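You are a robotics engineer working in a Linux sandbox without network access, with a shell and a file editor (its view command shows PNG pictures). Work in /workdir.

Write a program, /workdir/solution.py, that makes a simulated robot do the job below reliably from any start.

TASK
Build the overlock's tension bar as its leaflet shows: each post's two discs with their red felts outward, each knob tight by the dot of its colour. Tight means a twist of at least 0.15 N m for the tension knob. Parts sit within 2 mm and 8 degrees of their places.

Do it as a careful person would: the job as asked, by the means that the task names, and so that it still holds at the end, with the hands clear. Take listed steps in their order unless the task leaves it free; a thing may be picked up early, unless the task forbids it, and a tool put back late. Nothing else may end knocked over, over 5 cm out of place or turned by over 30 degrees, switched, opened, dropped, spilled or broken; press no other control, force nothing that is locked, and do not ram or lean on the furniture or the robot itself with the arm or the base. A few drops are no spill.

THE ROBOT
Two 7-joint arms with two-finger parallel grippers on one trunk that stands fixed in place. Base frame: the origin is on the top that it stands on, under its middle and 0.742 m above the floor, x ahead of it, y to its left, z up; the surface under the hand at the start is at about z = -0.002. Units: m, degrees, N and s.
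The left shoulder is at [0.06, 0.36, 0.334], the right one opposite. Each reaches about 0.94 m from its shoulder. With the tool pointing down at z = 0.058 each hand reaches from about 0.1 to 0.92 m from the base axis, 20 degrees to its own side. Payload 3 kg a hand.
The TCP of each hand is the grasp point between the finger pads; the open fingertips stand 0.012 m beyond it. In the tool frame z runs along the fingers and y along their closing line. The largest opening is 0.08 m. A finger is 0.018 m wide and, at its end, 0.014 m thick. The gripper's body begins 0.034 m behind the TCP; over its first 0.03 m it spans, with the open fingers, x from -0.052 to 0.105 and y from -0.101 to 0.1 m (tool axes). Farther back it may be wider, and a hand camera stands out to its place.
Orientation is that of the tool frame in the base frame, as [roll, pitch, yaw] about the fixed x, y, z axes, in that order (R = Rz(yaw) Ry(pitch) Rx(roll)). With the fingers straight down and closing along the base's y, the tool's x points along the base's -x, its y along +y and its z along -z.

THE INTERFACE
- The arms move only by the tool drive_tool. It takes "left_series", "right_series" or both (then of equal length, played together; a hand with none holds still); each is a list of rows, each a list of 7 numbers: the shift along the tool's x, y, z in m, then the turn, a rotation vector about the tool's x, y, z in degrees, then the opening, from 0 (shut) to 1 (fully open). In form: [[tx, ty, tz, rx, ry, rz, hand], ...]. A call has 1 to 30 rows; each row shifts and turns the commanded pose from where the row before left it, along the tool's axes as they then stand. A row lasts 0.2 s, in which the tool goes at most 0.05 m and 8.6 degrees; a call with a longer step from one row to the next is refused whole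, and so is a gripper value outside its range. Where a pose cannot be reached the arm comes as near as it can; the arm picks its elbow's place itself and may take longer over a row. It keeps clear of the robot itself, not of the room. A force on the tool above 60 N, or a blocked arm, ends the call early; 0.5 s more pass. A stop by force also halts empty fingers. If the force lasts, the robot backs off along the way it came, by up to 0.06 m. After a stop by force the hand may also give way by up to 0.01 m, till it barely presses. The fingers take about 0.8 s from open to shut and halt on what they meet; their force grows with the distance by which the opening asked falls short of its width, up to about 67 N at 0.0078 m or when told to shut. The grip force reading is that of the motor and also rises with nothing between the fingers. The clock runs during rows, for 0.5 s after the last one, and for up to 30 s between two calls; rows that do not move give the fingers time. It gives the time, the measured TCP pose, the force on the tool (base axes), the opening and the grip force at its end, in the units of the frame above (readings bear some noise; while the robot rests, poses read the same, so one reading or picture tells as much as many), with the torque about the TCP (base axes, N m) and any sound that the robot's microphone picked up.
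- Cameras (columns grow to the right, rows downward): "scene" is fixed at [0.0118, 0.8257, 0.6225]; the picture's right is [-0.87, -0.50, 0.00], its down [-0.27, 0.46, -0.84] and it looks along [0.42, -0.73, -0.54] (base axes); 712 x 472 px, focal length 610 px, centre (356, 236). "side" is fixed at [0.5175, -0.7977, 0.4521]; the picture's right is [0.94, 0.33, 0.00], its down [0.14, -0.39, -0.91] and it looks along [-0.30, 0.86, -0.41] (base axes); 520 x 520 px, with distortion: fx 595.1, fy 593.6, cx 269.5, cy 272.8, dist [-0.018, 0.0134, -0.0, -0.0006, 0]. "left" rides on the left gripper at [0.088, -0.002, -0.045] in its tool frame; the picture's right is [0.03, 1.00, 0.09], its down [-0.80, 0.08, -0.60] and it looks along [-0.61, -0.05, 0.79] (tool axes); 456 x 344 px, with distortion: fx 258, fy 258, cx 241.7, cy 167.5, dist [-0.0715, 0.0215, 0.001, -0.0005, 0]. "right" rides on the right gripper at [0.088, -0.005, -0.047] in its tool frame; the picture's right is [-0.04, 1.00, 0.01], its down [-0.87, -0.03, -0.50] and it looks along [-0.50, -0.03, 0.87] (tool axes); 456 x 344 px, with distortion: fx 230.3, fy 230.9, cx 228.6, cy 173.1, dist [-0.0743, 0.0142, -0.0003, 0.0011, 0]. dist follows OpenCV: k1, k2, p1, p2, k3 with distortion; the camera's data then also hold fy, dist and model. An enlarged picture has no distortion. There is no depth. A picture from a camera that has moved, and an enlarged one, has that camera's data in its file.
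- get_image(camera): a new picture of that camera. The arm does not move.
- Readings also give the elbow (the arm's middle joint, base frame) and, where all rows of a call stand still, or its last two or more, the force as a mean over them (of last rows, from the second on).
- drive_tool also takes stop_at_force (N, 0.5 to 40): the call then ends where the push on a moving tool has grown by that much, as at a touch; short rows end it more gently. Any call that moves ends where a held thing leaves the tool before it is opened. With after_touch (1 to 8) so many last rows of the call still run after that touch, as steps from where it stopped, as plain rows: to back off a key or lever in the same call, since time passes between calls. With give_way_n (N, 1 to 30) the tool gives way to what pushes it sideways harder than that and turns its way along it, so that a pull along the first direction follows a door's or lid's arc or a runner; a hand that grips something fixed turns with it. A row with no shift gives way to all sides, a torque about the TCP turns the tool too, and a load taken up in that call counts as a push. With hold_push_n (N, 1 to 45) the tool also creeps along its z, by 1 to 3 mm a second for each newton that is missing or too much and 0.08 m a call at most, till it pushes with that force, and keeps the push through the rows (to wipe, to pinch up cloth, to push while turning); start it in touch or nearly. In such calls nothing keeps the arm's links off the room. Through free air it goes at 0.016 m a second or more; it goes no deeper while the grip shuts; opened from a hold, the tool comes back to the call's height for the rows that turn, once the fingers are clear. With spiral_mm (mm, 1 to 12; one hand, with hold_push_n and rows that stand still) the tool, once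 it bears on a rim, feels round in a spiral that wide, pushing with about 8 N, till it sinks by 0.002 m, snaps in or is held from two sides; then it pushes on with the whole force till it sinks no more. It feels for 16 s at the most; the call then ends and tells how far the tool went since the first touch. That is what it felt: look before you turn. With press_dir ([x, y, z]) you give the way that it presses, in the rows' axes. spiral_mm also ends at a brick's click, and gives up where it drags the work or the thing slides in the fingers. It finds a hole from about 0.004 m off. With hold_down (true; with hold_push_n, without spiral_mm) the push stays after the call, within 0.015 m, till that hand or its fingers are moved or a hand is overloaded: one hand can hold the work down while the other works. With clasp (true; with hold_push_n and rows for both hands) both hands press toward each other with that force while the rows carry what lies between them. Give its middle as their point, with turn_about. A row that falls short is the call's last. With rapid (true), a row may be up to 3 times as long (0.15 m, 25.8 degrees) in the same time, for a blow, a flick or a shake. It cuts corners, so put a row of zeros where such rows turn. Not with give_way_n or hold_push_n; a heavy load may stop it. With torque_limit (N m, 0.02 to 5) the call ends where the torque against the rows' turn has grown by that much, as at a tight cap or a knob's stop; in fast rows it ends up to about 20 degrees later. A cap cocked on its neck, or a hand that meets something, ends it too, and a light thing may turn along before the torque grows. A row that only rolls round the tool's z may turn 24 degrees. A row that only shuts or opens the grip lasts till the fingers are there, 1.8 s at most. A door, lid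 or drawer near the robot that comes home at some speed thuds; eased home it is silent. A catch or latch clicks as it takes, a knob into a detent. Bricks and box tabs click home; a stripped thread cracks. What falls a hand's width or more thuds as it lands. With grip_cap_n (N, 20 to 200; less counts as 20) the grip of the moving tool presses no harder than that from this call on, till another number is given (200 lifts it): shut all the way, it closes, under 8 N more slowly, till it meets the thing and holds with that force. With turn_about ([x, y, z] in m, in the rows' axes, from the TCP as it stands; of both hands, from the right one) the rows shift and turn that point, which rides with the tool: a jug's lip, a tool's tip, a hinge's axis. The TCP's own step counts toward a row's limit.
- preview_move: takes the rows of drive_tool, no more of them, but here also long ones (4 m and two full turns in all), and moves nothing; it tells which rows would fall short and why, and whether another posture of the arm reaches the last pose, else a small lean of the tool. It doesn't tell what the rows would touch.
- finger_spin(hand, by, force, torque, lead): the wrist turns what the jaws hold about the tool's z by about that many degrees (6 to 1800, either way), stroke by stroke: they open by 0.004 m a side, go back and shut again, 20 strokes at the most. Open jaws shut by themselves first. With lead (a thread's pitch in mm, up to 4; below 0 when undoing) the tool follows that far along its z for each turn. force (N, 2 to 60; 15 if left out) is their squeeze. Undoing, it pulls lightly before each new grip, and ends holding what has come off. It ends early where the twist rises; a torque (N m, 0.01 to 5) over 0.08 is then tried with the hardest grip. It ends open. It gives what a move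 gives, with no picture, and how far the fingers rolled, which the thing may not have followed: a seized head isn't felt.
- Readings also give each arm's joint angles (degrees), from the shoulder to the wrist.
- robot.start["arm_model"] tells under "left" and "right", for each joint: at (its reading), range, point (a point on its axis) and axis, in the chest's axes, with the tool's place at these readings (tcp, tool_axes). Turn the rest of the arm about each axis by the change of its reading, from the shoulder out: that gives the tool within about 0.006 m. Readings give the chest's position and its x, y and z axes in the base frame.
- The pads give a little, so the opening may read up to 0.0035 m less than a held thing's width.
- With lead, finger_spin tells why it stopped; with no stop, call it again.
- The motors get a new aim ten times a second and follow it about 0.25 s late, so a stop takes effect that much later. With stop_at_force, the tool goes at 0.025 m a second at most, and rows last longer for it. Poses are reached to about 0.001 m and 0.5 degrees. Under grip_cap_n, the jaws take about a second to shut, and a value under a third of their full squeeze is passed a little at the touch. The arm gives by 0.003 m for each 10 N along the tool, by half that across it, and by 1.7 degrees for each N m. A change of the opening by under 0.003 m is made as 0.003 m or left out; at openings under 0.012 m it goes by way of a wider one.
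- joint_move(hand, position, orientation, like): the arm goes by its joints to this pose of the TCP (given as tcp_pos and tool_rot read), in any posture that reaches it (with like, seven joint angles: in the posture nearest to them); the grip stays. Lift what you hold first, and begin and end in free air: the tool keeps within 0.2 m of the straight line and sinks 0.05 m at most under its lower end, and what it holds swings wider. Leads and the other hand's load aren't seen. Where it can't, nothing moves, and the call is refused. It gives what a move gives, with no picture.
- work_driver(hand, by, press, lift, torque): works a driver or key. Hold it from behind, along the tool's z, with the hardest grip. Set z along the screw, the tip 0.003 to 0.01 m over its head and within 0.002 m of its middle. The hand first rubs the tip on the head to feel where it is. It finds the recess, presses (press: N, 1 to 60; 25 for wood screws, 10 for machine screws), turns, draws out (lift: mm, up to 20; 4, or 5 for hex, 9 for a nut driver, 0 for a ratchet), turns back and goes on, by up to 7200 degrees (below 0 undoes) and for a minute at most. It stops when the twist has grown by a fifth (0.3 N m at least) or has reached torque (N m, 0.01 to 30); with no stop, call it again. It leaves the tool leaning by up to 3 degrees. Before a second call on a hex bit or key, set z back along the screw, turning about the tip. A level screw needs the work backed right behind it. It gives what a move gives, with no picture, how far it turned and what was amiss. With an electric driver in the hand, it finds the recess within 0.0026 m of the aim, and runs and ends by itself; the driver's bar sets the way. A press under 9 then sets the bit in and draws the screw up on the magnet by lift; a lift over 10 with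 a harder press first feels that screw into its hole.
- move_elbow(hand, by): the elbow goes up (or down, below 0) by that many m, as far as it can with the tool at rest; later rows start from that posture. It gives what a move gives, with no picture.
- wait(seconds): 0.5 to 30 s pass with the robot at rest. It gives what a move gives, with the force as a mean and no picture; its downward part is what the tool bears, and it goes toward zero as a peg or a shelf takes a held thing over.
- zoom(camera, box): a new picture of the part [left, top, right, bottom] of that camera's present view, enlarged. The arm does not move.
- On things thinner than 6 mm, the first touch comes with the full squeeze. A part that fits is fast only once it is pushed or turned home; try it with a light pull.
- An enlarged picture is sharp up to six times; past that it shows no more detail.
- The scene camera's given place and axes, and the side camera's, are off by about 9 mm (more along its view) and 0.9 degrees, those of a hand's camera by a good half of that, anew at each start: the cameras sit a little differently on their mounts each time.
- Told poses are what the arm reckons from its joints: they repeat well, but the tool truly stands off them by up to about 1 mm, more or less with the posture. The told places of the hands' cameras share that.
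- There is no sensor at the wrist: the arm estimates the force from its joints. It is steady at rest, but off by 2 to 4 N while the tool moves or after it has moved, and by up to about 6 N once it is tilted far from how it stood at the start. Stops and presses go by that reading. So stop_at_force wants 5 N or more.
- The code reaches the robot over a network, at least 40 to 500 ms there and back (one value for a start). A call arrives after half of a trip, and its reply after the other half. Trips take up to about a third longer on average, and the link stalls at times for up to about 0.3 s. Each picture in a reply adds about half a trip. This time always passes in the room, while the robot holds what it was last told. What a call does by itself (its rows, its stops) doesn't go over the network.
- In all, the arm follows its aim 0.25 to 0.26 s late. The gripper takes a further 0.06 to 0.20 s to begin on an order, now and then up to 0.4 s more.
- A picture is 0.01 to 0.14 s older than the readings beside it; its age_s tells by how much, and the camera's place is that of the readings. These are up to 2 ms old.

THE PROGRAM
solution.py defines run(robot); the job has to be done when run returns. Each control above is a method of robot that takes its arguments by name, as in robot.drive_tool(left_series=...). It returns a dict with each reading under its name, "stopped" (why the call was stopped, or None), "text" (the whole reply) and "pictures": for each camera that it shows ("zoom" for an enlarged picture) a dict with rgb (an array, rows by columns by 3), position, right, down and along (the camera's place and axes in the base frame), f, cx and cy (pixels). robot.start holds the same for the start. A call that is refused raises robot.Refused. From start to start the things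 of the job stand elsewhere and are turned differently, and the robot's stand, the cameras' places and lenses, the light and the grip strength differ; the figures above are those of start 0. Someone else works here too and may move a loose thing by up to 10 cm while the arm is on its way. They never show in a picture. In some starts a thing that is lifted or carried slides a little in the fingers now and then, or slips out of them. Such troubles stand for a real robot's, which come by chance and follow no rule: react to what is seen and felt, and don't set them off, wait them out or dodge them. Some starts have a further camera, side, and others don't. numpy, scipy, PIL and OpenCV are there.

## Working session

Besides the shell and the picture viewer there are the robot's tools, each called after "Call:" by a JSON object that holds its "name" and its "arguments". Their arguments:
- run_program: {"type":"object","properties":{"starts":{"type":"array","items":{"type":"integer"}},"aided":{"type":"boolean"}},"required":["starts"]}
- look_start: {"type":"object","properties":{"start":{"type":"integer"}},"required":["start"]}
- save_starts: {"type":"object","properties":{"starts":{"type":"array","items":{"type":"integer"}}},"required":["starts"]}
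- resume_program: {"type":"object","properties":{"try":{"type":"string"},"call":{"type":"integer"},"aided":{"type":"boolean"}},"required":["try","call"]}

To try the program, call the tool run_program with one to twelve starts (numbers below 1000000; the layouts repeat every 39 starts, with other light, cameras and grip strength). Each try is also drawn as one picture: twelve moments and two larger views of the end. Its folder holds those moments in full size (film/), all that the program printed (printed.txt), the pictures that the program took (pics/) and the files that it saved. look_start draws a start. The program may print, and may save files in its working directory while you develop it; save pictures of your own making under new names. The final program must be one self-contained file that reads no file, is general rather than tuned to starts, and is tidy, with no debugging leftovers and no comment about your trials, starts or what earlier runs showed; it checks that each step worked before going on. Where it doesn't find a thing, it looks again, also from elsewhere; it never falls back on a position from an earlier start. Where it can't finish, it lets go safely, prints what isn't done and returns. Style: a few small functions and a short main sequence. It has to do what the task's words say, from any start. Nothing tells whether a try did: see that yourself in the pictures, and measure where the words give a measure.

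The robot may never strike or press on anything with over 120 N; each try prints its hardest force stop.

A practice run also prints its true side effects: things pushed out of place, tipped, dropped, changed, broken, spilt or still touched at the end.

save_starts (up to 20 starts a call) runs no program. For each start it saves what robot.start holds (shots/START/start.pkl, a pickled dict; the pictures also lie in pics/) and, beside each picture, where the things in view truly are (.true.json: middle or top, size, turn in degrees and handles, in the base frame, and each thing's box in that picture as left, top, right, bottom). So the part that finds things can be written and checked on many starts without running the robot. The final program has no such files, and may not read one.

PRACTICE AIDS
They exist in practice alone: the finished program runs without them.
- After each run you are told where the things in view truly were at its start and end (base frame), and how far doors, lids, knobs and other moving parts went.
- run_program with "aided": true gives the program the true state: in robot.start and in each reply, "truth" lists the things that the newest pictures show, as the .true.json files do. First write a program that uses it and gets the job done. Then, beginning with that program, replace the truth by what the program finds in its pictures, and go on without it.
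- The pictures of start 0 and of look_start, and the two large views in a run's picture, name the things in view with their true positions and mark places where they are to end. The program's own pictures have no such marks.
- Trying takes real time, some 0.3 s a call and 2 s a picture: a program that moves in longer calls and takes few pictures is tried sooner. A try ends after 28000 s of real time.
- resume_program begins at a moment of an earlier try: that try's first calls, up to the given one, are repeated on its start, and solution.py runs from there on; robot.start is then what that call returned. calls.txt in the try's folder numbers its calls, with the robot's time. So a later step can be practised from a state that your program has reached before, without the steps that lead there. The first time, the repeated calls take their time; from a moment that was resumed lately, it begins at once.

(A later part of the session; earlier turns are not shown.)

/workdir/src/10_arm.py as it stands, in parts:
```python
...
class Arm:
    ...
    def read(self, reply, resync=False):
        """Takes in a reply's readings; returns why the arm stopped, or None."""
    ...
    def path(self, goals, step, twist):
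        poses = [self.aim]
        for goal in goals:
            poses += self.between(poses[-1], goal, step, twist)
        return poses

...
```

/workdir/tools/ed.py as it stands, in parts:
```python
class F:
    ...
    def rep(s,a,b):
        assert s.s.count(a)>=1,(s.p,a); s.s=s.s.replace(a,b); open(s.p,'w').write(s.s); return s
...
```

```bash
cd /workdir && cat src/70_work.py
```

```text
# ---------------------------------------------------------------- the steps of the job

HEADINGS = range(0, 360, 15)
PITCHES = range(-24, 37, 6)
SLACK = 8 * MM
KNOB_GRIP, KNOB_GAP = pose(hanging(0).T, [0, 0, 2 * MM]), 2 * KNOB.radius + 12 * MM
POST_TOP = POSTS[0, 2]
DROP = 2.5 * MM
TIGHT = 0.15
TWIST_MARGINS = (0.17, 0.15, 0.12, 0.09, 0.06)


def drag(bench, spot, way, play):
    """Sets the shut fingertips on a thing whose top is at a spot or some play above it, and slides it along."""
    tools = [pose(hanging(heading, pitch), spot) @ pose(place=[-8 * MM * (pitch < 0), 0, -12 * MM])
             for heading in HEADINGS for pitch in (0, -10, -20)]
    options = [(arm, tool, 0.3 * angle_between(tool[:3, 2], -UP) + 4 * abs(tool[:3, 1] @ unit(way))) for arm in bench.arms for tool in tools]
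    tool, arm = approach(bench, options, 0, 0.04), bench.arm
    arm.opening = 0
    arm.descend(*route(bench, arm, shifted(tool, UP * 0.04)))
    arm.creep(shifted(tool, UP * -3 * MM), (play + 4.5 * MM, 0))
    print("DRAG", spot, way, (arm.place[2] - tool[2, 3]) * 1000, arm.joints)  # DEV
    if arm.place[2] < tool[2, 3] + play:
        arm.move(shifted(arm.aim, UP * -3 * MM), shifted(arm.aim, way - UP * 3 * MM), step=1.5 * MM)
    print("DRAGGED", (arm.place[2] - bench.table) * 1000, bench.robot.last[arm.side + "_wrist_force"])  # DEV
    arm.go(shifted(arm.aim, UP * 0.04), step=0.01)


def slide_board(bench, base):
    """Where a part lies too close to an arm's base to be taken, slides its board out a little."""
    places = np.array([part.place for part in bench.parts]).reshape(-1, 3) * [1, 1, 0]
    if length(places - base).min(initial=1) > 0.16:
        return
    nearest = places[length(places - base).argmin()]
    way = unit(nearest - base) * min(0.17 - length(nearest - base), 0.035)
    offsets = np.mgrid[-30:31:10, -30:31:10, 0:1].reshape(3, -1).T * MM
    around = places[length(places - nearest) < 0.19].mean(0) + offsets
    spot = around[(np.minimum(length(around[:, None] - places).min(1), 0.04) - 0.3 * length(offsets)).argmax()]
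    drag(bench, spot + UP * (bench.table + BOARD), way, 3.5 * MM)
    for y in STRIPS:
        scan(bench, 0.3, y * np.sign(base[1]))


def draw_out(bench, part):
    """Slides a part that the fingers can't take toward the side where the ground looks plain and nothing is in the way."""
    place, (normal, offset) = part.place, bench.leaflets
    view, ways = look_down(bench, 0.3, place[1]).look(place, 0.055), ring(1)[:, 0]
    colours = sample(view.logs, view.project(place + ways * np.arange(18, 50, 3)[:, None, None] * MM))
    unrest = ndimage.gaussian_filter1d(length(colours - np.median(colours[:4], (0, 1))).mean(0), 4, mode="wrap")
    ends = place + 0.03 * ways
    room = length((ends[:, None] - bench.obstacles(bench.arm, place))[..., :2]).min(1)
    way = ways[(unrest - 6 * np.minimum(room, 0.07) - 10 * np.minimum(ends @ normal - offset, 0.07)).argmin()]
    height = 2 * (part.shape.radius if angle_between(part.axis, UP) > 75 else part.shape.half) + BAR_TOP * bench.over_bar(place)
    drag(bench, np.r_[place[:2], bench.table + height] + 4 * MM * way, 0.03 * way, 10 * MM if part.kind == "disc" else 4 * MM)
    scan(bench, 0.3, place[1])


def depth_for(shape):
    """How far beyond the TCP a part's middle is held, so that the fingertips stay above the pins of the boards."""
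    return 3.5 * MM if shape in (FELT_UP, DOME_UP) else 19.5 * MM - shape.half


def grasps(bench, part, shape, index):
    """The ways to take a part that is meant for a post: across its axis or, where it lies on its side, by its ends."""
    tilt = angle_between(part.axis, UP)
    rotations = [swing(UP, part.axis) @ hanging(heading, pitch) for heading in HEADINGS for pitch in (0, -10, -20, -25, -30) if tilt < 45]
    rotations += [hanging(bearing_of(part.axis) + back, pitch) for back in range(0, 360, 90 if tilt > 75 else 180) for pitch in PITCHES if tilt]
    post = pose(hanging(0), bench.on_post(index, POST_TOP))
    fitters = {arm: arm if part.shape is shape else bench.other(arm) for arm in bench.arms}
    costs = {arm: 1.5 * strain(fitter, post) + 15 * (fitter is bench.shunned) + 0.3 * (arm is not bench.arm) for arm, fitter in fitters.items()}
    options = []
    for arm, rotation in itertools.product(bench.arms, rotations):
        askew = angle_between(rotation[:, 2], -part.axis)
        askew = min(askew, 180 - askew + 30 * (part.shape is not SPRING))
        depth = 7 * MM if tilt > 60 else depth_for(part.shape) + askew * 0.09 * MM
        tool = pose(rotation, part.place - rotation[:, 2] * depth)
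        leaning = angle_between(rotation[:, 2], -UP) * (0.3 if arm.reach(tool) < NEAREST_REACH else 0.05)
        slant = np.interp(askew, [0, 10, 20, 54, 66, 90], [0, 1, 4.5, 8, 14, 19])
        blind = 3 * bench.hides(part.place, arm, shifted(tool, UP * 0.03))
        options.append((arm, tool, costs[arm] + leaning + blind + slant))
    return options


def pinpoint(bench, part, views):
    """Takes another view of a loose part and refines its pose; if it doesn't lie as it did, notes what is there instead."""
    if bench.hides(part.place, bench.arm, bench.arm.pose):
        return
    views.append(bench.arm.look(part.place, 0.026))
    placed, score = catch(part.shape, part.pose, views[-1], [2, 2, 4, 8, 8, 8], 8 * MM, (0, -2, 2, -4, 4, -7, 7))
    kind = kind_of(views[-1], part.shape, placed)
    print("   seen", kind, fmt(placed), "%.2f" % score)  # DEV
    other = identify(views[-1], part.place) if score < 0.75 or not kind else None
    if other and (other.score > score + 0.1 or not kind):
        print("   other", other.kind, name(other), fmt(other.pose), "%.2f" % other.score, check(bench, other))  # DEV
        bench.parts[bench.parts.index(part)] = other
        raise Trouble("it lies differently")
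    if score < part.shape.least or not kind:
        bench.parts.remove(part)
        scan(bench, 0.3, part.place[1], 0.15)
        raise Trouble("it is no longer where it was")
    part.pose = fit(part.shape, placed, views, [2, 2, 2, 5, 5, 5], reaches=COARSE_TO_FINE[1:])[0]
    part.kind = part.kind if part.kind.endswith(kind) else kind


def grip(bench, arm, part):
    """Shuts an arm's fingers on a part; the face toward the wrist counts as its upper one from then on."""
    require(apply(inverse(arm.pose), part.place)[2] - part.shape.half < 11 * MM, "something keeps the fingers from it")
    arm.set_opening(0)
    print("   gap %.1f" % (arm.gap * 1000), arm.joints)  # DEV
    shape, held = part.shape, inverse(arm.pose) @ part.pose
    free, half_width = ([0, 1, 0], shape.half) if abs(held[1, 2]) > 0.7 else ([1, 0, 1], shape.radius)
    require(-5 * MM < arm.gap - 2 * half_width < 1.5 * MM, "the fingers did not close on it")
    held = pose(swing(held[:3, 2], held[:3, 2] * free) @ held[:3, :3], held[:3, 3] * [1, 0, 1])
    if held[2, 2] > 0:
        shape, held = SPRING if shape is SPRING else shape.flipped, held @ pose(turn([180, 0, 0]))
    bench.arm, bench.held, bench.gripped = arm, Part(shape, part.kind, held, part.score), held


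def pick(bench, kind, shape, index):
    """Takes a loose part between the fingers and lifts it."""
    part = find(bench, kind, shape)
    if bench.attempts(part.place) % 3 == 2:
        draw_out(bench, part)
        part = find(bench, kind, shape)
    opening = 2 * shape.radius + SLACK
    tool = approach(bench, grasps(bench, part, shape, index), opening, 0.03)
    arm, views, place, axis = bench.arm, [], part.place, part.axis

    def grasp():
        require(kind.endswith(part.kind), f"this is a {part.kind}")
        require(angle_between(axis, part.axis) < 12, "it lies differently")
        return pose(swing(axis, part.axis), part.place) @ shifted(tool, -place)

    arm.opening = opening
    if not arm.tucked:
        arm.go(*route(bench, arm, tool)[:-1])
        pinpoint(bench, part, views)
    arm.descend(shifted(grasp(), UP * 0.03))
    pinpoint(bench, part, views)
    print("   part", fmt(part.pose), check(bench, part))  # DEV
    arm.creep(grasp(), (0.014, 0))
    grip(bench, arm, part)
    bench.parts.remove(part)
    arm.go(shifted(arm.aim, UP * 0.03), step=0.006)
    inspect_held(bench)


def inspect_held(bench):
    """Measures anew how the part sits in the fingers, in the tool's frame; returns by how many degrees it has tipped."""
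    arm, held, before = bench.arm, bench.held, bench.held.pose
    require(arm.gap > held.shape.radius, "it slipped out of the fingers")
    view = arm.look(apply(arm.pose, held.place), 0.019)
    view.tool = pose()
    for tips in ([0], range(-72, 73, 12)):
        fits = [catch(held.shape, nudged(bench.gripped, [0, 0, 0, 0, tip, 0]), view, [0.8, 0.2, 1.5, 2, 6, 2], 7 * MM) for tip in tips]
        placed, score = max(fits, key=lambda found: found[1] - 0.045 * np.sqrt(angle_between(found[0][:3, 2], before[:3, 2])))
        if score > held.shape.least + 0.14:
            break
    print("   held", fmt(placed), "%.2f" % score, "on bar", fmt(inverse(bench.bar) @ arm.pose @ placed))  # DEV
    require(score > 0.45, "it is not to be seen in the fingers")
    held.pose = placed
    if length((placed - bench.gripped)[:3, 3]) > 2 * MM or angle_between(placed[:3, 2], bench.gripped[:3, 2]) > 5:
        bench.gripped = pose(placed[:3, :3], placed[:3, 3] * [1, 0, 1])
    return angle_between(before[:3, 2], placed[:3, 2])


def set_down(bench):
    """Puts the held part on a bare, open place, so nearly upright that it settles on its end."""
    arm, held = bench.arm, bench.held
    use(bench, arm)
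    arm.go(*route(bench, arm, lookout(arm, 0.3, 0)))
    places, unrest = bare_places(arm.overview(), bench.table)
    room = length((places[:, None] - bench.obstacles(arm))[..., :2]).min(1)
    costs = 20 * unrest + np.interp(room, [0, 0.04, 0.08], [50, 5, 0]) + [3 * strain(arm, pose(hanging(0), place)) for place in places]
    opening, options = 2 * held.shape.radius + SLACK, []
    for index, heading, pitch in itertools.product(np.argsort(costs)[:6], HEADINGS[::2], PITCHES):
        axis, offset = (hanging(heading, pitch) @ held.pose[:3, 2:]).T
        tool = pose(hanging(heading, pitch), places[index] + UP * (held.shape.half * axis[2] + held.shape.radius * length(axis[:2])) - offset)
        slant = np.interp(angle_between(axis, UP), [0, 30, 50, 90], [0, 6, 18, 22])
        options.append((arm, tool, costs[index] - costs.min() + slant + 50 * (arm.reach(tool) < NEAREST_REACH)))
    tool = approach(bench, options, opening, 0.03)
    arm.descend(*route(bench, arm, shifted(tool, UP * 0.03)))
    arm.creep(tool, (0.014, 0))
    bench.parts.append(Part(held.shape, held.kind, pose(place=apply(arm.pose, held.place)), held.score))
    bench.held = None
    arm.set_opening(opening)
    arm.go(shifted(arm.aim, UP * 0.03), step=0.01)


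def turn_over(bench):
    """Passes the held part to the other hand, which takes it from its other face."""
    giver, taker, held = bench.arm, bench.other(bench.arm), bench.held
    opening = 2 * held.shape.radius + 12 * MM
    use(bench, giver)
    go_to_middle(bench, giver)
    taker.set_opening(opening)
    try:
        for arm, joints in zip((giver, taker), FACING_JOINTS):
            arm.swing_to(joints)
        inspect_held(bench)
        placed = giver.pose @ held.pose
        along, across = placed[:3, 2], unit(np.cross(placed[:3, 2], giver.pose[:3, 1]))
        across *= np.sign(across @ taker.pose[:3, 1])
        tool = pose(np.transpose([np.cross(across, along), across, along]), placed[:3, 3] - along * depth_for(held.shape))
        require(length(turn_of(inverse(taker.pose) @ tool)) < 45, "it sits too far askew to be passed on")
        taker.go(shifted(tool, along * -0.035), step=0.01)
        taker.go(shifted(tool, taker.aim[:3, 3] - taker.place), step=0.005, stop_at_force=10)
        grip(bench, taker, Part(held.shape, held.kind, placed, held.score))
    finally:
        bench.other(bench.arm).set_opening(opening)
        for arm, joints in ((bench.other(bench.arm), REST_JOINTS), (bench.arm, USUAL_JOINTS)):
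            arm.move(arm.aim @ pose(place=UP * -0.05), step=0.01)
            arm.swing_to(joints)
    inspect_held(bench)


def refit_bar(bench, index):
    """Measures the bar anew about one post; if it is not where it was, finds it again and gives up this attempt."""
    near = [i for i in range(4) if abs(i - index) < 2]
    views = [bench.arm.look(apply(bench.bar, (DOTS[i] + POSTS[i]) / 2), 0.032) for i in near]
    views.append(bench.arm.look(bench.on_post(index, POST_TOP), 0.014))
    spread = [4, 4, 0.5, 0.15, 0.15, 2]
    guesses = [bench.bar] + [catch(bench.bar_shape, bench.bar, view, [4, 4, 0.01, 0.01, 0.01, 2], 10 * MM, (0,))[0] for view in views]
    placed, score = best(fit(bench.bar_shape, guess, views, spread, reaches=COARSE_TO_FINE) for guess in guesses)
    print("   bar", (apply(placed, POSTS[index]) - apply(bench.bar, POSTS[index])) * 1000, fmt(placed), "yaw %.1f" % bearing_of(placed[:, 0]), "%.2f" % score)  # DEV
    if score < 0.5 or abs(placed[2, 3] - bench.bar[2, 3]) > 3.5 * MM:
        untuck(bench, bench.arm)
        bench.bar = bench.home = levelled(seek_bar(bench)[0])
        raise Trouble("the bar is no longer where it was")
    bench.bar = levelled(placed @ pose(place=POSTS[index])) @ pose(place=-POSTS[index])


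def seat_of(bench, shape, index):
    """The height above the bar at which the next part's middle comes to rest on a post."""
    return shape.half + (POST_TOP - 0.7 * MM if shape is KNOB else bench.bar_shape.stacks[index])


def slide_on(bench, mouth, depth):
    """Lines the tool up over the pose in which the held part meets a post's end, and lowers it; returns whether the part went on.
    A knob goes only as far as the thread, and a folded arm is too stiff to press it there."""
    arm = bench.arm
    arm.creep(mouth, (2 * MM,))
    for _ in range(4):
        miss = (mouth[:3, 3] - arm.place) * [1, 1, 0]
        if length(miss) < 0.35 * MM:
            break
        arm.go(shifted(arm.aim, 0.7 * miss - UP * 0.2 * MM))
        print("   settle", ((arm.place - mouth[:3, 3]) * 1000).round(2))  # DEV
    lead_in = -0.5 * MM if bench.held.shape is KNOB and arm.joints[3] > 152 else 3 * MM
    arm.move(shifted(arm.aim, UP * (mouth[2, 3] - lead_in - arm.place[2])), step=1.5 * MM, stop_at_force=6)
    require(inspect_held(bench) < 6, "it caught on the post's end")
    if bench.held.shape is KNOB:
        return True
    arm.move(shifted(arm.aim, UP * (mouth[2, 3] - depth - arm.place[2])), step=0.004, stop_at_force=7)
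    print("   down", ((arm.place - mouth[:3, 3] + UP * depth) * 1000).round(2))  # DEV
    return arm.place[2] < mouth[2, 3] - 6 * MM


def thread(bench, index):
    """Lowers the held part over a post and lets go; where it lands on the post's end, it feels for it along the line of sight."""
    arm, held = bench.arm, bench.held
    opening, mouth, release = 2 * held.shape.radius + SLACK, POST_TOP + held.shape.half, seat_of(bench, held.shape, index) + DROP
    hover = mouth + (18 + 0.7 * angle_between(held.pose[:3, 2], -UP)) * MM
    across = bearing_of(bench.bar[:, 1])
    options = [(arm, holding(held.pose, bench.on_post(index, release), across + twist), 1 - np.cos(np.radians(2 * twist))) for twist in HEADINGS]
    heading = arm.polar(approach(bench, options, opening, hover - release))[3]

    def at(height, ahead=0):
        return holding(held.pose, bench.on_post(index, height) + turn(UP * heading)[:, 0] * ahead * MM, heading)

    arm.go(*route(bench, arm, at(hover)))
    refit_bar(bench, index)
    inspect_held(bench)
    for ahead in (0, 0, -1.2, 1.2, -2.4, 2.4):
        arm.creep(at(mouth, ahead), (9 * MM, 5 * MM))
        inspect_held(bench)
        if slide_on(bench, at(mouth, ahead), mouth - release):
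            break
        print("poke failed", ahead)  # DEV
        arm.go(raised(arm.aim, at(mouth + 4 * MM)[2, 3]), step=0.004)
    else:
        raise Trouble("it does not go over the post")
    arm.set_opening(opening)
    bench.held = None
    arm.go(raised(arm.aim, at(hover)[2, 3]), step=0.015)


def sight_on_post(bench, shape, index, height):
    """The part of this shape that is on a post at about this height, or None."""
    guess = pose(place=bench.on_post(index, height))
    view = bench.arm.look(guess[:3, 3], 0.022)
    placed, score = catch(shape, guess, view, [2, 2, 3, 3, 3, 1], 8 * MM)
    kind = kind_of(view, shape, placed) or ("knob" if shape is KNOB and score > 0.8 else None)
    print("   on post", kind, fmt(inverse(bench.bar @ pose(place=FEET[index])) @ placed), "%.2f" % score)  # DEV
    return Part(shape, kind, placed, score) if score > shape.least and kind else None


def withdraw(bench):
    """After a mishap: opens the fingers unless they still hold the part, rises straight up, and draws in a stretched arm."""
    arm = bench.arm
    if bench.held and arm.gap < bench.held.shape.radius:
        bench.held = None
    if not bench.held:
        arm.set_opening(max(arm.opening, min(arm.gap + SLACK, FULL_GAP)))
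    arm.move(raised(arm.aim, np.interp(arm.polar(arm.aim)[0], [0.16, 0.22], [0.055, 0.1]) if arm.tucked else TRAVEL_HEIGHT), step=0.01)
    if arm.reach(arm.aim) > 0.72 and arm.place[2] > TRAVEL_HEIGHT - 0.02:
        arm.move(shifted(arm.aim, ([0.3, 0, 0] - arm.place) * [0.3, 0.3, 0]), step=0.02)


def persist(bench, what, step, *arguments):
    """Tries a step until it works, getting clear after each mishap; a hard knock uses up much of its patience."""
    bench.tried, bench.shunned, patience = [], None, 24
    while patience > 0:
        try:
            return step(bench, *arguments)
        except (Trouble, bench.robot.Refused) as trouble:
            print(f"{what}: {trouble}")
            patience -= 10 if "passed its limit" in str(trouble) else 1
            withdraw(bench)
    raise Trouble(f"{what} failed again and again")


def hover_over(bench, index):
    """Brings an empty hand over a post, by choice that of an arm which is well stretched, and measures the bar there."""
    tools = [holding(KNOB_GRIP, bench.on_post(index, seat_of(bench, KNOB, index)), heading) for heading in HEADINGS]
    tool = approach(bench, [(arm, tool, 40 * max(0.52 - arm.reach(tool), 0)) for arm in bench.arms for tool in tools], KNOB_GAP, 0.035)
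    bench.arm.opening = KNOB_GAP
    bench.arm.go(*route(bench, bench.arm, shifted(tool, UP * 0.035)))
    refit_bar(bench, index)


def confirm(bench, shape, index):
    """Whether the next part is to be seen in its place on a post; a knob that only perches on the post's end counts as loose."""
    seat = seat_of(bench, shape, index)
    part = sight_on_post(bench, shape, index, seat)
    bench.parts = [other for other in bench.parts if bench.is_loose(other.place)]
    if part and shape is KNOB and length((part.place - bench.on_post(index, 0))[:2]) > 2 * MM:
        bench.parts.append(part)
        return False
    if part:
        bench.bar_shape.stacks[index] = seat + shape.half
    return bool(part)


def mount(bench, kind, shape, index):
    """Puts a part on a post with the right face up, and makes sure that it sits there."""
    print("MOUNT", kind, index, name(Part(shape, kind, None, 0)))  # DEV
    foot = bench.on_post(index, 0)
    if not bench.held and bench.attempts(foot):
        hover_over(bench, index)
        if confirm(bench, shape, index):
            return
    if bench.held and not bench.shunned and bench.attempts(foot, bench.arm) > 2:
        bench.shunned = bench.arm
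        set_down(bench)
    if not bench.held:
        pick(bench, kind, shape, index)
    if angle_between(bench.held.pose[:3, 2], -UP) > 38:
        set_down(bench)
        bench.tried = []
        raise Trouble("it had to be stood upright first")
    if bench.held.shape is not shape:
        turn_over(bench)
    thread(bench, index)
    require(confirm(bench, shape, index), "it does not sit on its post")


def draw_back(bench, index):
    """The loose bar creeps while a knob is turned; this draws it back by that knob."""
    arm, way = bench.arm, (apply(bench.home, FEET[index]) - bench.on_post(index, 0)) * [1, 1, 0]
    if 6 * MM < length(way) < 35 * MM:
        print("the bar is drawn back", way * 1000)  # DEV
        arm.set_opening(2 * KNOB.radius - 2 * MM)
        arm.move(shifted(arm.aim, way), step=1.5 * MM, stop_at_force=12)


def follow_knob(bench, index):
    """Where a knob is on its post, or None; the loose bar may have gone along with it."""
    knob = sight_on_post(bench, KNOB, index, bench.bar_shape.stacks[index] - KNOB.half)
    if knob:
        offset = knob.place - bench.on_post(index, 0)
        bench.bar = shifted(bench.bar, offset * [1, 1, 0])
        bench.bar_shape.stacks[index] = offset[2] + KNOB.half
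    return knob


def cinch(arm, knob):
    """Turns a knob a little with the hardest grip; returns the twist that leaves the wrist as the fingers open.
    The hand presses down, with a share of what its grip can bear, so that the loose bar doesn't turn along."""
    arm.creep(holding(KNOB_GRIP, knob.place, arm.polar(arm.pose)[3]), (0,))
    arm.set_opening(0)
    arm.roll([0] * 6 + [2] * 6, hold_push_n=max(0.3 * arm.squeeze, 1))
    loaded = arm.twist
    squeeze = arm.squeeze  # DEV
    arm.set_opening(KNOB_GAP)
    print("   cinch", squeeze, "twist %.2f" % (loaded - arm.twist))  # DEV
    return loaded - arm.twist


def tighten(bench, kind, index):
    """Screws a knob down until the twist is measured with a margin; one that has come off is put on again first."""
    print("TIGHTEN", index)  # DEV
    if bench.bar_shape.stacks[index] < POST_TOP:
        mount(bench, kind, KNOB, index)
    hover_over(bench, index)
    arm, knob = bench.arm, follow_knob(bench, index)
    if not knob:
        bench.bar_shape.stacks[index] = BOSS + 4 * FELT_UP.half + 2 * SPRING.half
        raise Trouble("it has come off")
    for turns in range(10):
        stopped = arm.creep(holding(KNOB_GRIP, knob.place, arm.polar(arm.pose)[3]), (0,) if turns else (0.022, 0))
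        require(not stopped or arm.place[2] < knob.place[2] + 6 * MM, "something keeps the fingers from it")
        if turns:
            draw_back(bench, index)
        reply = bench.robot.finger_spin(hand=arm.side, by=720, lead=1.0, torque=TIGHT)
        arm.read(reply, resync=True)
        print("   spin", arm.side, arm.place * 1000, arm.joints, extra(reply))  # DEV
        arm.set_opening(KNOB_GAP)
        knob = follow_knob(bench, index)
        require(knob, "it got away from the fingers")
        if reply["stopped"] and knob.place[2] < bench.on_post(index, 42.5 * MM)[2]:
            arm.roll([-8] * 8)
            if any(cinch(arm, knob) > TIGHT + margin for margin in TWIST_MARGINS):
                arm.go(shifted(arm.aim, UP * 0.035), step=0.01)
                return
    raise Trouble("it does not get tight")
```

```bash
cd /workdir && cat src/10_arm.py src/80_main.py tmp/exp_cinch.py
```

```text
# ---------------------------------------------------------------- one arm with its camera

FULL_GAP = 0.08
TRAVEL_HEIGHT = 0.115
NEAREST_REACH, TUCKED_REACH = 0.31, 0.28
REST_JOINTS = np.array([-28, -27, 0, 133, 0, 74, 0.0])
USUAL_JOINTS = np.array([40, -25, 0, 168, 0, 37, -45.0])
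TUCKED_JOINTS = np.array([84, 13, -51, 148, -156, -27, -45.0])
FACING_JOINTS = np.array([[24, -23, 0, 158, 107, 73, roll] for roll in (0.0, -90.0)])


class Arm:
    """An arm works in its usual posture, or tucked: with the wrist turned over, to reach close to its own base."""

    def __init__(self, robot, side):
        self.robot, self.side, self.sign = robot, side, 1 if side == "left" else -1
        self.model = robot.start["arm_model"][side]
        self.base = np.add(robot.start["chest position"], self.model["point"][0]) * [1, 1, 0]
        self.read(robot.start, resync=True)
        self.opening = self.gap
        self.lens = robot.get_image(camera=side)["pictures"][side]
        self.size = np.array(self.lens["rgb"].shape[1::-1])
        self.camera = self.mount = inverse(self.pose) @ told_pose(self.lens)
        self.rest = self.tool_at(REST_JOINTS)
        self.white, self.tucked = None, False

    def read(self, reply, resync=False):
        """Takes in a reply's readings; returns why the arm stopped, or None."""
        rotation = Rotation.from_euler("xyz", reply[f"{self.side}_tool_rot"], degrees=True).as_matrix()
        self.pose = pose(rotation, reply[f"{self.side}_tcp_pos"])
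        self.gap, self.squeeze = reply[f"{self.side}_finger_gap"], reply[f"{self.side}_gripper_force"]
        self.joints, self.twist = np.array(reply[f"{self.side}_joint angles"]), reply[f"{self.side}_wrist_torque"][2]
        stopped = reply["stopped"] or ("out of reach" if "out of reach" in reply["text"] else None)
        if resync or stopped:
            self.aim = self.pose
        return stopped

    @property
    def place(self):
        return self.pose[:3, 3]

    def at(self, reach, bearing, z, heading):
        """A hanging pose; the bearing from the base, and the heading from that, count toward the arm's own side."""
        return pose(hanging((bearing + heading) * self.sign), self.base + turn(UP * bearing * self.sign) @ [reach, 0, z])

    def reach(self, tool):
        """How far the wrist is from the base's axis."""
        return length((apply(tool, [0, 0, -0.21]) - self.base)[:2])

    def middle_heading(self, tool, tucked):
        return bearing_of(tool[:3, 3] - self.base) - (195 if tucked else 45) * self.sign

    def polar(self, tool):
        """Distance, bearing and height about the base, and the heading within the wrist's range."""
        offset = tool[:3, 3] - self.base
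        heading = wrap(bearing_of(tool[:, 1]) - 90, self.middle_heading(tool, self.tucked))
        return np.array([length(offset[:2]), bearing_of(offset), offset[2], heading])

    def between(self, start, goal, step, twist):
        """Poses from start to goal: long ways swing round the base, and a hanging hand turns within the wrist's range."""
        a, b = self.polar(start), self.polar(goal)
        if max(start[2, 2], goal[2, 2]) > -0.5:
            a[3] = b[3] = 0
        way = goal[:3, 3] - start[:3, 3]
        tilt = turn_of(turn(UP * -b[3]) @ goal[:3, :3] @ start[:3, :3].T @ turn(UP * a[3]))
        arc = length((b - a)[:3] * [1, np.radians(max(a[0], b[0])), 1])
        count = int(max(arc / step, np.hypot(b[3] - a[3], length(tilt)) / twist)) + 1
        for t in np.arange(1, count + 1) / count:
            reach, bearing, z, heading = a + (b - a) * t
            place = self.base + turn(UP * bearing) @ [reach, 0, z]
            rotation = turn(UP * heading) @ turn(tilt * t) @ turn(UP * -a[3]) @ start[:3, :3]
            yield pose(rotation, place if length(way[:2]) > 0.06 else start[:3, 3] + way * t)

    def path(self, goals, step, twist):
        poses = [self.aim]
        for goal in goals:
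            poses += self.between(poses[-1], goal, step, twist)
        return poses

    def rows(self, goals, step, twist):
        poses = self.path(goals, step, twist)
        steps = [inverse(a) @ b for a, b in zip(poses, poses[1:])]
        return [np.r_[s[:3, 3], turn_of(s), np.clip(self.opening / FULL_GAP, 0, 1)].tolist() for s in steps]

    def can_reach(self, *goals):
        plans = (self.rows(goals, 0.03 * coarse, 10 * coarse) for coarse in itertools.count(1, 0.5))
        rows = next(rows for rows in plans if len(rows) <= 30)
        return "fall short" not in self.robot.preview_move(**{f"{self.side}_series": rows})["text"]

    def move(self, *goals, step=0.04, **options):
        """Moves through poses and comes to rest; returns why the arm stopped early, or None."""
        rows = self.rows([*goals, goals[-1]], step, 8)
        self.aim = goals[-1]
        for first in range(0, len(rows), 30):
            stopped = self.read(self.robot.drive_tool(**{f"{self.side}_series": rows[first:first + 30]}, **options))
            if stopped:
                print("   stop:", stopped[:150], self.place * 1000, self.joints)  # DEV
                return stopped
        return None

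    def go(self, *goals, **options):
        stopped = self.move(*goals, **options)
        require(not stopped, f"the {self.side} arm stopped: {stopped}")

    def descend(self, *goals):
        """Like go, but the last stretch, which leads down among the things, is slow and ends at a touch."""
        if goals[1:]:
            self.go(*goals[:-1])
        self.go(goals[-1], step=0.01, stop_at_force=15)

    def creep(self, goal, heights):
        """Feels its way down to a pose in stages, each making up for the arm's lag; returns why it stopped, or None."""
        for height in heights:
            stopped = self.move(shifted(goal, UP * height + self.aim[:3, 3] - self.place), step=(4 if height else 2) * MM, stop_at_force=8)
            print("   creep %.0f" % (height * 1000), ((self.place - goal[:3, 3] - UP * height) * 1000).round(2))  # DEV
            if stopped:
                return stopped
        return None

    def roll(self, angles, **options):
        """Turns the hand about its own axis, by one angle a row; returns why it stopped early, or None."""
        rows = [[0, 0, 0, 0, 0, angle, self.opening / FULL_GAP] for angle in angles]
        return self.read(self.robot.drive_tool(**{f"{self.side}_series": rows}, **options), resync=True)

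    def tool_at(self, joints):
        """The tool's pose at some joint angles."""
        chain = pose(place=self.robot.start["chest position"])
        for axis, point, angle in zip(self.model["axis"], self.model["point"], joints - self.model["at"]):
            rotation = turn(np.multiply(axis, angle))
            chain = chain @ pose(rotation, point - rotation @ point)
        return chain @ pose(np.transpose(self.model["tool_axes"]), self.model["tcp"])

    def swing_to(self, joints, halvings=5):
        """Turns the joints evenly to new angles; in halves where the whole way is refused."""
        tool = self.tool_at(joints)
        angles = Rotation.from_matrix(tool[:3, :3]).as_euler("xyz", degrees=True)
        try:
            reply = self.robot.joint_move(hand=self.side, position=tool[:3, 3].tolist(), orientation=angles.tolist(), like=joints.tolist())
        except self.robot.Refused:
            require(halvings, f"the {self.side} arm cannot change its posture")
            self.swing_to((joints + self.joints) / 2, halvings - 1)
            self.swing_to(joints, halvings - 1)
            return
        stopped = self.read(reply, resync=True)
        self.tucked = self.joints[4] < -90
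        if stopped:
            require("left the tool" in stopped, f"the {self.side} arm stopped: {stopped}")
            self.swing_to(joints)

    def set_opening(self, opening):
        self.opening = opening
        self.move(self.aim)

    def zoom(self, low, high):
        box = np.clip([low, high], 0, self.size).ravel().tolist()
        return View(self.robot.zoom(camera=self.side, box=box)["pictures"]["zoom"], self)

    def overview(self):
        return self.zoom((0, 0), self.size)

    def look(self, point, radius):
        """An enlarged picture of the ball with this radius about a point."""
        local = apply(inverse(self.pose @ self.camera), point)
        depth = max(local[2], 0.3 * length(local))
        flat = local[:2] / depth
        k1, k2 = self.lens.get("dist", [0, 0])[:2]
        pixel = flat * np.polyval([k2, k1, 1], flat @ flat) * self.lens["f"] + [self.lens["cx"], self.lens["cy"]]
        half = self.size * np.clip(radius * self.lens["f"] * length(local) / depth ** 2 / self.size[1], 1 / 12, 1 / 2)
        middle = np.clip(pixel, half, self.size - half)
        return self.zoom(middle - half, middle + half)


# ---------------------------------------------------------------- the job

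SPRINGS = {"yellow": "black", "red": "black", "green": "white", "blue": "white"}


def leaflet_steps():
    """The leaflet's steps in their order: what each is, its function and its arguments."""
    for layer, shape in (("disc", DOME_UP), ("disc", FELT_UP), ("{spring} spring", SPRING), ("{colour} knob", KNOB)):
        for index, colour in enumerate(COLOURS):
            kind = layer.format(spring=SPRINGS[colour], colour=colour)
            which = {DOME_UP: "lower ", FELT_UP: "upper "}.get(shape, "")
            yield f"the {which}{kind} on the {colour} post", mount, kind, shape, index
            if shape is KNOB:
                yield f"tightening the {kind}", tighten, kind, index


def leave(bench):
    if bench.held:
        set_down(bench)
    use(bench, bench.arm)
    park(bench, bench.arm)


def run(robot):
    bench, steps = Bench(robot), list(leaflet_steps())
    try:
        survey(bench)
        print("PARTS", len(bench.parts), *sorted("%s:%.2f" % (p.kind[:4], p.score) for p in bench.parts))  # DEV
        if STOP == "survey": return  # DEV
        for arm in bench.arms:
            with suppress(Trouble):
                slide_board(bench, arm.base)
        while steps:
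            persist(bench, *steps[0])
            del steps[0]
    except (Trouble, robot.Refused) as trouble:
        print(f"Giving up: {trouble}. Not done:", ", ".join(step[0] for step in steps))
    with suppress(Trouble, robot.Refused):
        if bench.leaflets:
            persist(bench, "getting clear", leave)
    print("DONE" if not steps else "FAILED")  # DEV

_steps, _cinch, _draw = leaflet_steps, cinch, draw_back
def leaflet_steps():
    return [s for s in _steps() if s[-1] in (0, 3)]
def rel(arm):
    T = arm.robot.truth
    try:
        k = [t for t in T if t['name'] == 'tension knob' and length(t['centre'] - arm.place) < 0.02]; b = [t for t in T if t['name'] == 'tension bar'][0]
        return np.array([k[0]['yaw'] - b['yaw'] if k else np.nan, b['yaw']])
    except Exception: return np.full(2, np.nan)
def cinch(arm, knob, tag="X"):
    a = rel(arm); r = _cinch(arm, knob); print(tag, "T%.2f k%+.0f b%+.0f" % (r, *wrap(rel(arm) - a))); return r
def draw_back(bench, index):
    knob = follow_knob(bench, index); bench.arm.roll([-8] * 4)
    for _ in range(2): cinch(bench.arm, knob, "X free")
    _draw(bench, index)
```

```bash
cd /workdir && python3 - <<'E'
import sys; sys.path.insert(0,'tools')
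from ed import F
F('10').rep('''"""Turns the hand about its own axis, by one angle a row; returns why it stopped early, or None."""''','''"""Turns the hand about its own axis, by one angle a row."""''')
F('10').rep('''        return self.read(self.robot.drive_tool(**{f"{self.side}_series": rows}, **options), resync=True)''','''        self.read(self.robot.drive_tool(**{f"{self.side}_series": rows}, **options), resync=True)''')
E
grep -n "def roll" -A4 src/10_arm.py; cat src/00_geom.py src/50_bench.py
```

```text
122:    def roll(self, angles, **options):
123-        """Turns the hand about its own axis, by one angle a row."""
124-        rows = [[0, 0, 0, 0, 0, angle, self.opening / FULL_GAP] for angle in angles]
125-        self.read(self.robot.drive_tool(**{f"{self.side}_series": rows}, **options), resync=True)
126-
"""Builds the overlock's tension bar: two discs, a spring and a knob on each of its four posts."""
import itertools
from contextlib import suppress
from dataclasses import dataclass
from functools import cached_property, lru_cache

import cv2
import numpy as np
from scipy import ndimage, optimize
from scipy.spatial.transform import Rotation

MM = 0.001
UP = np.array([0.0, 0.0, 1.0])


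class Trouble(Exception):
    """A step did not work as it should."""


def require(condition, complaint):
    if not condition:
        raise Trouble(complaint)


# ---------------------------------------------------------------- geometry

def pose(rotation=np.eye(3), place=(0, 0, 0)):
    matrix = np.eye(4)
    matrix[:3, :3], matrix[:3, 3] = rotation, place
    return matrix


def turn(vector):
    """Rotation matrix of a rotation vector in degrees."""
    return Rotation.from_rotvec(np.array(vector, float), degrees=True).as_matrix()


def turn_of(rotation):
    return Rotation.from_matrix(rotation[:3, :3]).as_rotvec(degrees=True)


def apply(matrix, points):
    return np.asarray(points) @ matrix[:3, :3].T + matrix[:3, 3]


def shifted(matrix, by):
    return pose(place=by) @ matrix


def raised(matrix, height):
    return shifted(matrix, UP * max(height - matrix[2, 3], 0))


def backed(tool, height):
    """A hanging tool drawn back along its fingers till it is at least so high."""
    return shifted(tool, tool[:3, 2] / min(tool[2, 2], -0.7) * max(height - tool[2, 3], 0))


def nudged(matrix, change):
    """A pose shifted by three lengths in mm and turned about its own origin by a rotation vector."""
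    return pose(turn(change[3:]) @ matrix[:3, :3], matrix[:3, 3] + np.multiply(change[:3], MM))


def unit(vectors):
    return vectors / np.maximum(np.linalg.norm(vectors, axis=-1, keepdims=True), 1e-12)


def length(vectors):
    return np.linalg.norm(vectors, axis=-1)


def angle_between(a, b):
    return np.degrees(np.arccos(np.clip(unit(a) @ unit(b), -1, 1)))


def swing(a, b):
    """The smallest rotation that takes direction a to direction b."""
    return turn(unit(np.cross(a, b)) * angle_between(a, b))


def bearing_of(vector):
    return np.degrees(np.arctan2(vector[1], vector[0]))


def wrap(degrees, middle=0.0):
    return (degrees - middle + 180) % 360 - 180 + middle


def hanging(heading, pitch=0.0):
    """Tool axes with the fingers down; the camera looks along the heading, and pitch swings the fingers toward the camera's side."""
    return turn(UP * heading) @ np.diag([-1.0, 1.0, -1.0]) @ turn([0, pitch, 0])


inverse = np.linalg.inv


def told_pose(picture):
    axes = np.array([picture["right"], picture["down"], picture["along"]]).T
    return pose(Rotation.from_matrix(axes).as_matrix(), picture["position"])


class View:
    """An undistorted picture of a hand's camera, with the poses of that camera and that hand."""

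    def __init__(self, picture, arm):
        self.rgb, self.arm, self.gap = picture["rgb"], arm, arm.gap
        self.tool = told_pose(picture) @ inverse(arm.mount)
        self.f, self.middle = picture["f"], np.array([picture["cx"], picture["cy"]]) - 0.5

    @property
    def pose(self):
        return self.tool @ self.arm.camera

    @property
    def eye(self):
        return self.pose[:3, 3]

    @cached_property
    def logs(self):
        """Smoothed log colours, in which an edge is as strong in shade as in light."""
        return np.log(cv2.GaussianBlur(np.float32(self.rgb), (0, 0), 1.2) + 20)

    def project(self, points):
        local = (points - self.eye) @ self.pose[:3, :3]
        return local[..., :2] / np.maximum(local[..., 2:], 1e-6) * self.f + self.middle

    def rays(self, pixels):
        flat = (np.asarray(pixels) - self.middle) / self.f
        return unit(np.concatenate([flat, np.ones_like(flat[..., :1])], -1) @ self.pose[:3, :3].T)

    def on_level(self, pixels, z):
        rays = self.rays(pixels)
        return self.eye + rays * (z - self.eye[2]) / np.minimum(rays[..., 2:], -1e-3)

    def scale(self, point):
        """Pixels per metre at a point."""
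        return self.f / ((point - self.eye) @ self.pose[:3, 2])

    def shows(self, pixels, margin=2):
        return np.all((pixels >= margin) & (pixels < np.array(self.rgb.shape[1::-1]) - 1 - margin), -1)

    def sees(self, points):
        """Which points are in the picture and not behind a finger."""
        local, eye = apply(inverse(self.tool), points), apply(inverse(self.tool), self.eye)
        share = np.clip((np.array([[-9], [0], [9]]) * MM - local[:, 0]) / (eye[0] - local[:, 0]), 0, 1)
        x, y, z = np.moveaxis(local + (eye - local) * share[..., None], -1, 0) / MM
        beyond = abs(y) - self.gap / MM / 2
        hidden = (abs(x) < 9.5) & (z < 11.5) & (beyond > -0.7) & (beyond < 16.5 - np.minimum(z, 0) / 2)
        return ~hidden.any(0) & self.shows(self.project(points), 4)


def sample(image, pixels):
    """Bilinear values of an image at a two-dimensional array of pixel places."""
    return cv2.remap(image, np.float32(pixels), None, cv2.INTER_LINEAR, borderMode=cv2.BORDER_REPLICATE)


# ---------------------------------------------------------------- the work place, and getting about in it

def column(place, radius, height):
    """Points on the flank of an upright cylinder."""
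    levels = np.linspace(height, 0, int(height / 0.02) + 1, endpoint=False)
    return np.concatenate([ring(radius, z, int(8 + radius / 0.004))[:, 0] + place for z in levels])


def hand_boxes(opening):
    """Low and high corners of the hand's body, its plug, camera and wrist, and the fingers' tips and roots."""
    y = opening / MM / 2
    body = [[(-32, -103, -95), (32, 103, -34)], [(-52, -40, -95), (-32, 40, -34)],
            [(32, -20, -85), (110, 20, -42)], [(-55, -55, -290), (55, 55, -95)]]
    finger = np.array([[(-9, y, -8), (9, y + 17, 12)], [(-11, y, -34), (11, y + 27, -8)]])
    return np.sort(np.concatenate([body, finger, finger * [1, -1, 1]]), axis=1) * MM


class Bench:
    """What the robot knows of its work place."""

    def __init__(self, robot):
        self.robot = robot
        self.arms = [Arm(robot, side) for side in ("left", "right")]
        self.bar, self.home, self.bar_shape, self.leaflets = None, None, BarShape(), None
        self.parts, self.tried, self.shunned = [], [], None
        self.held, self.gripped = None, None

    @property
    def table(self):
        return self.bar[2, 3] - BAR_TOP

    def other(self, arm):
        return self.arms[arm is self.arms[0]]

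    def on_post(self, index, height):
        return apply(self.bar, FEET[index] + UP * height)

    def attempts(self, place, arm=None):
        """How often an arm, or either, has been sent to a place during this step."""
        return sum(arm in (None, other) and length((tool[:3, 3] - place)[:2]) < 0.02 for other, tool in self.tried)

    def over_bar(self, place):
        return all(abs(apply(inverse(self.bar), place)[:2]) < BLOCK[1, :2])

    def is_loose(self, place):
        """Whether a part at this place would be neither on a post nor inside the bar."""
        sunk = self.over_bar(place) and place[2] < self.bar[2, 3] + BLOCK[1, 2]
        return length((apply(self.bar, FEET) - place)[:, :2]).min() > 16 * MM and not sunk

    def hides(self, place, arm, tool):
        """Whether the bar's block keeps a place from the camera of a hand in this pose."""
        sight = apply(inverse(self.bar), np.linspace(place, apply(tool, arm.camera[:3, 3]), 100))
        return np.all((sight > BLOCK[0]) & (sight < BLOCK[1]), 1).any()

    def obstacles(self, arm, target=None):
        """Points on all that the hand has to keep clear of, but for what is right at a target or bears it."""
        top = [(x, y, 0) for x in np.linspace(*BLOCK[:, 0] / MM, 27) for y in np.linspace(*BLOCK[:, 1] / MM, 9)]
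        if target is not None and self.over_bar(target):
            top = []
        guides = [(x + side, 25.5, z) for x in FEET[:, 0] / MM for side in (-5, 5) for z in (8, 16)]
        things = [apply(self.bar, np.array(top + guides) * MM), column(UP * self.table, 0.075, 0.12)]
        for foot, stack in zip(apply(self.bar, FEET), self.bar_shape.stacks):
            things += [column(foot, 3 * MM, POSTS[0, 2]), column(foot, 13.5 * MM, stack)]
        things += [apply(part.pose, part.shape.edges[::5, 0] * MM) for part in self.parts]
        things += [column(other.base, 0.095, 0.4) for other in self.arms] + [column(self.other(arm).base + UP * 0.17, 0.135, 0.23)]
        return np.concatenate([points for points in things if target is None or length((points - target)[:, :2]).max() > 19 * MM])

    def clearance(self, tool, opening, obstacles):
        """The hand's least distance from the obstacles, the leaflets and the table, where a board may lie; below 0 where they meet."""
        boxes = hand_boxes(opening)
        local = apply(inverse(tool), obstacles)
        local = local[length(local[:, :2]) < 0.14, None]
        outside = np.maximum(boxes[:, 0] - local, local - boxes[:, 1])
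        gaps = length(np.maximum(outside, 0)) + np.minimum(outside.max(-1), 0)
        corners = apply(tool, boxes[:, list(itertools.product((0, 1), repeat=3)), range(3)])
        normal, offset = self.leaflets
        height = corners[:4, :, 2].min() - self.table
        return min(gaps.min(initial=1), (corners @ normal).min() - offset - 3 * MM, max(height - BOARD, min(height, MM)))


def holding(held, place, heading, axis=UP):
    """The tool's pose that puts a part (held: its pose in the tool) at a place, with its axis along a direction."""
    rotation = swing(UP, axis) @ swing(hanging(heading) @ held[:3, 2], UP) @ hanging(heading)
    return pose(rotation, place - rotation @ held[:3, 3])


def strain(arm, tool):
    """How awkward a pose's distance is for an arm."""
    return np.interp(arm.reach(tool), [0.15, 0.16, 0.2, NEAREST_REACH - MM, NEAREST_REACH, 0.38, 0.62, 0.77, 0.81],
                     [50, 3.5, 2.8, 2.8, 1, 0, 0, 2.5, 50])


def awkwardness(bench, arm, tool, opening, obstacles):
    """How badly a pose suits an arm: by its reach, its wrist's range, the room about the hand and earlier failures."""
    twist = abs(wrap(arm.polar(tool)[3] - arm.middle_heading(tool, arm.reach(tool) < NEAREST_REACH)))
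    room = bench.clearance(tool, opening, obstacles) / MM
    failures = sum(other is arm and length((old - tool)[:3, 3]) < 0.02 and length(turn_of(inverse(old) @ tool)) < 35 for other, old in bench.tried)
    return (strain(arm, tool) + np.interp(twist, [0, 110, 145, 170], [0, 0.5, 2, 50])
            + np.interp(room, [-20, 0, 2, 8], [80, 8, 2.5, 0]) + 2 * failures)


def route(bench, arm, goal):
    """Way points: up, across at a height that is clear, and down to the goal."""
    if arm.tucked:
        angles = [arm.polar(tool)[1::2] * arm.sign for tool in (arm.aim, goal)]
        return [arm.at(TUCKED_REACH, bearing, TRAVEL_HEIGHT, heading - bearing) for bearing, heading in angles] + [goal]
    obstacles = bench.obstacles(arm)
    for height in np.arange(TRAVEL_HEIGHT, 0.3, 0.03):
        ways = [backed(arm.aim, height), backed(goal, height)]
        rooms = [bench.clearance(tool, arm.opening, obstacles) for tool in (ways[0], *arm.between(*ways, 0.03, 12))]
        if min(rooms) >= min(10 * MM, rooms[0] - 3 * MM, rooms[-1] - 3 * MM):
            break
    return ways + [goal]


def go_to_middle(bench, arm):
    _, bearing, _, heading = arm.polar(arm.aim) * arm.sign
    arm.go(*route(bench, arm, arm.at(0.33, -40, 0.19, heading - bearing)))


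def straighten(bench, arm):
    """Brings an arm back to the usual posture, over the middle of the table."""
    if arm.tucked:
        arm.move(route(bench, arm, arm.aim)[0])
        arm.swing_to(TUCKED_JOINTS)
    else:
        go_to_middle(bench, arm)
    arm.swing_to(USUAL_JOINTS)


def untuck(bench, arm):
    """Straightens an arm that is tucked or whose elbow has strayed."""
    if max(abs(arm.joints[[2, 4]])) > 60:
        straighten(bench, arm)


def tuck(bench, arm, tool):
    """Tucks an arm, and swings it round by its joints till it faces a pose."""
    if arm.tucked:
        arm.move(route(bench, arm, arm.aim)[0])
    else:
        go_to_middle(bench, arm)
        arm.swing_to(TUCKED_JOINTS)
    _, bearing, _, heading = (arm.polar(tool) - arm.polar(arm.tool_at(TUCKED_JOINTS))) * arm.sign
    arm.swing_to(TUCKED_JOINTS + [-bearing, 0, 0, 0, 0, 0, np.clip(heading - bearing, -160, 160)])
    print("   tucked", arm.side, arm.joints)  # DEV


def park(bench, arm):
    if length(arm.place - arm.rest[:3, 3]) > 0.02:
        untuck(bench, arm)
        arm.go(*route(bench, arm, arm.rest))


def use(bench, arm, tool=None):
    """Sends the other arm to rest, and gives this one the posture that suits a pose."""
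    park(bench, bench.other(arm))
    bench.arm = arm
    if tool is not None and arm.reach(tool) < NEAREST_REACH:
        tuck(bench, arm, tool)
    else:
        untuck(bench, arm)


def gets_to(bench, arm, tool, hover):
    """Readies an arm for a pose, and tells whether it gets there: from where it is, or else from the usual posture."""
    use(bench, arm, tool)
    above = shifted(tool, UP * hover)
    if arm.can_reach(*route(bench, arm, above), tool):
        return True
    if arm.tucked or length(arm.joints - USUAL_JOINTS) < 10:
        return False
    print("   straighten", arm.side, arm.joints)  # DEV
    straighten(bench, arm)
    return arm.can_reach(*route(bench, arm, above), tool)


def approach(bench, options, opening, hover):
    """Takes the best of some options (arm, pose, extra cost) that is in reach, and readies its arm."""
    obstacles = {arm: bench.obstacles(arm, tool[:3, 3]) for arm, tool in {arm: tool for arm, tool, _ in options[::-1]}.items()}
    costs = [awkwardness(bench, arm, tool, opening, obstacles[arm]) + extra for arm, tool, extra in options]
    for index in np.argsort(costs)[:40]:
        arm, tool, _ = options[index]
        if costs[index] < 30 and gets_to(bench, arm, tool, hover):
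            print("  option", arm.side, "cost %.1f (best %.1f) reach %.2f lean %.0f room %.1f" % (costs[index], min(costs), arm.reach(tool), angle_between(tool[:3, 2], -UP), bench.clearance(tool, opening, obstacles[arm]) * 1000), arm.polar(tool))  # DEV
            bench.tried.append((arm, tool))
            return tool
    bench.tried.append(options[0][:2])
    raise Trouble("no hand can get there")
```

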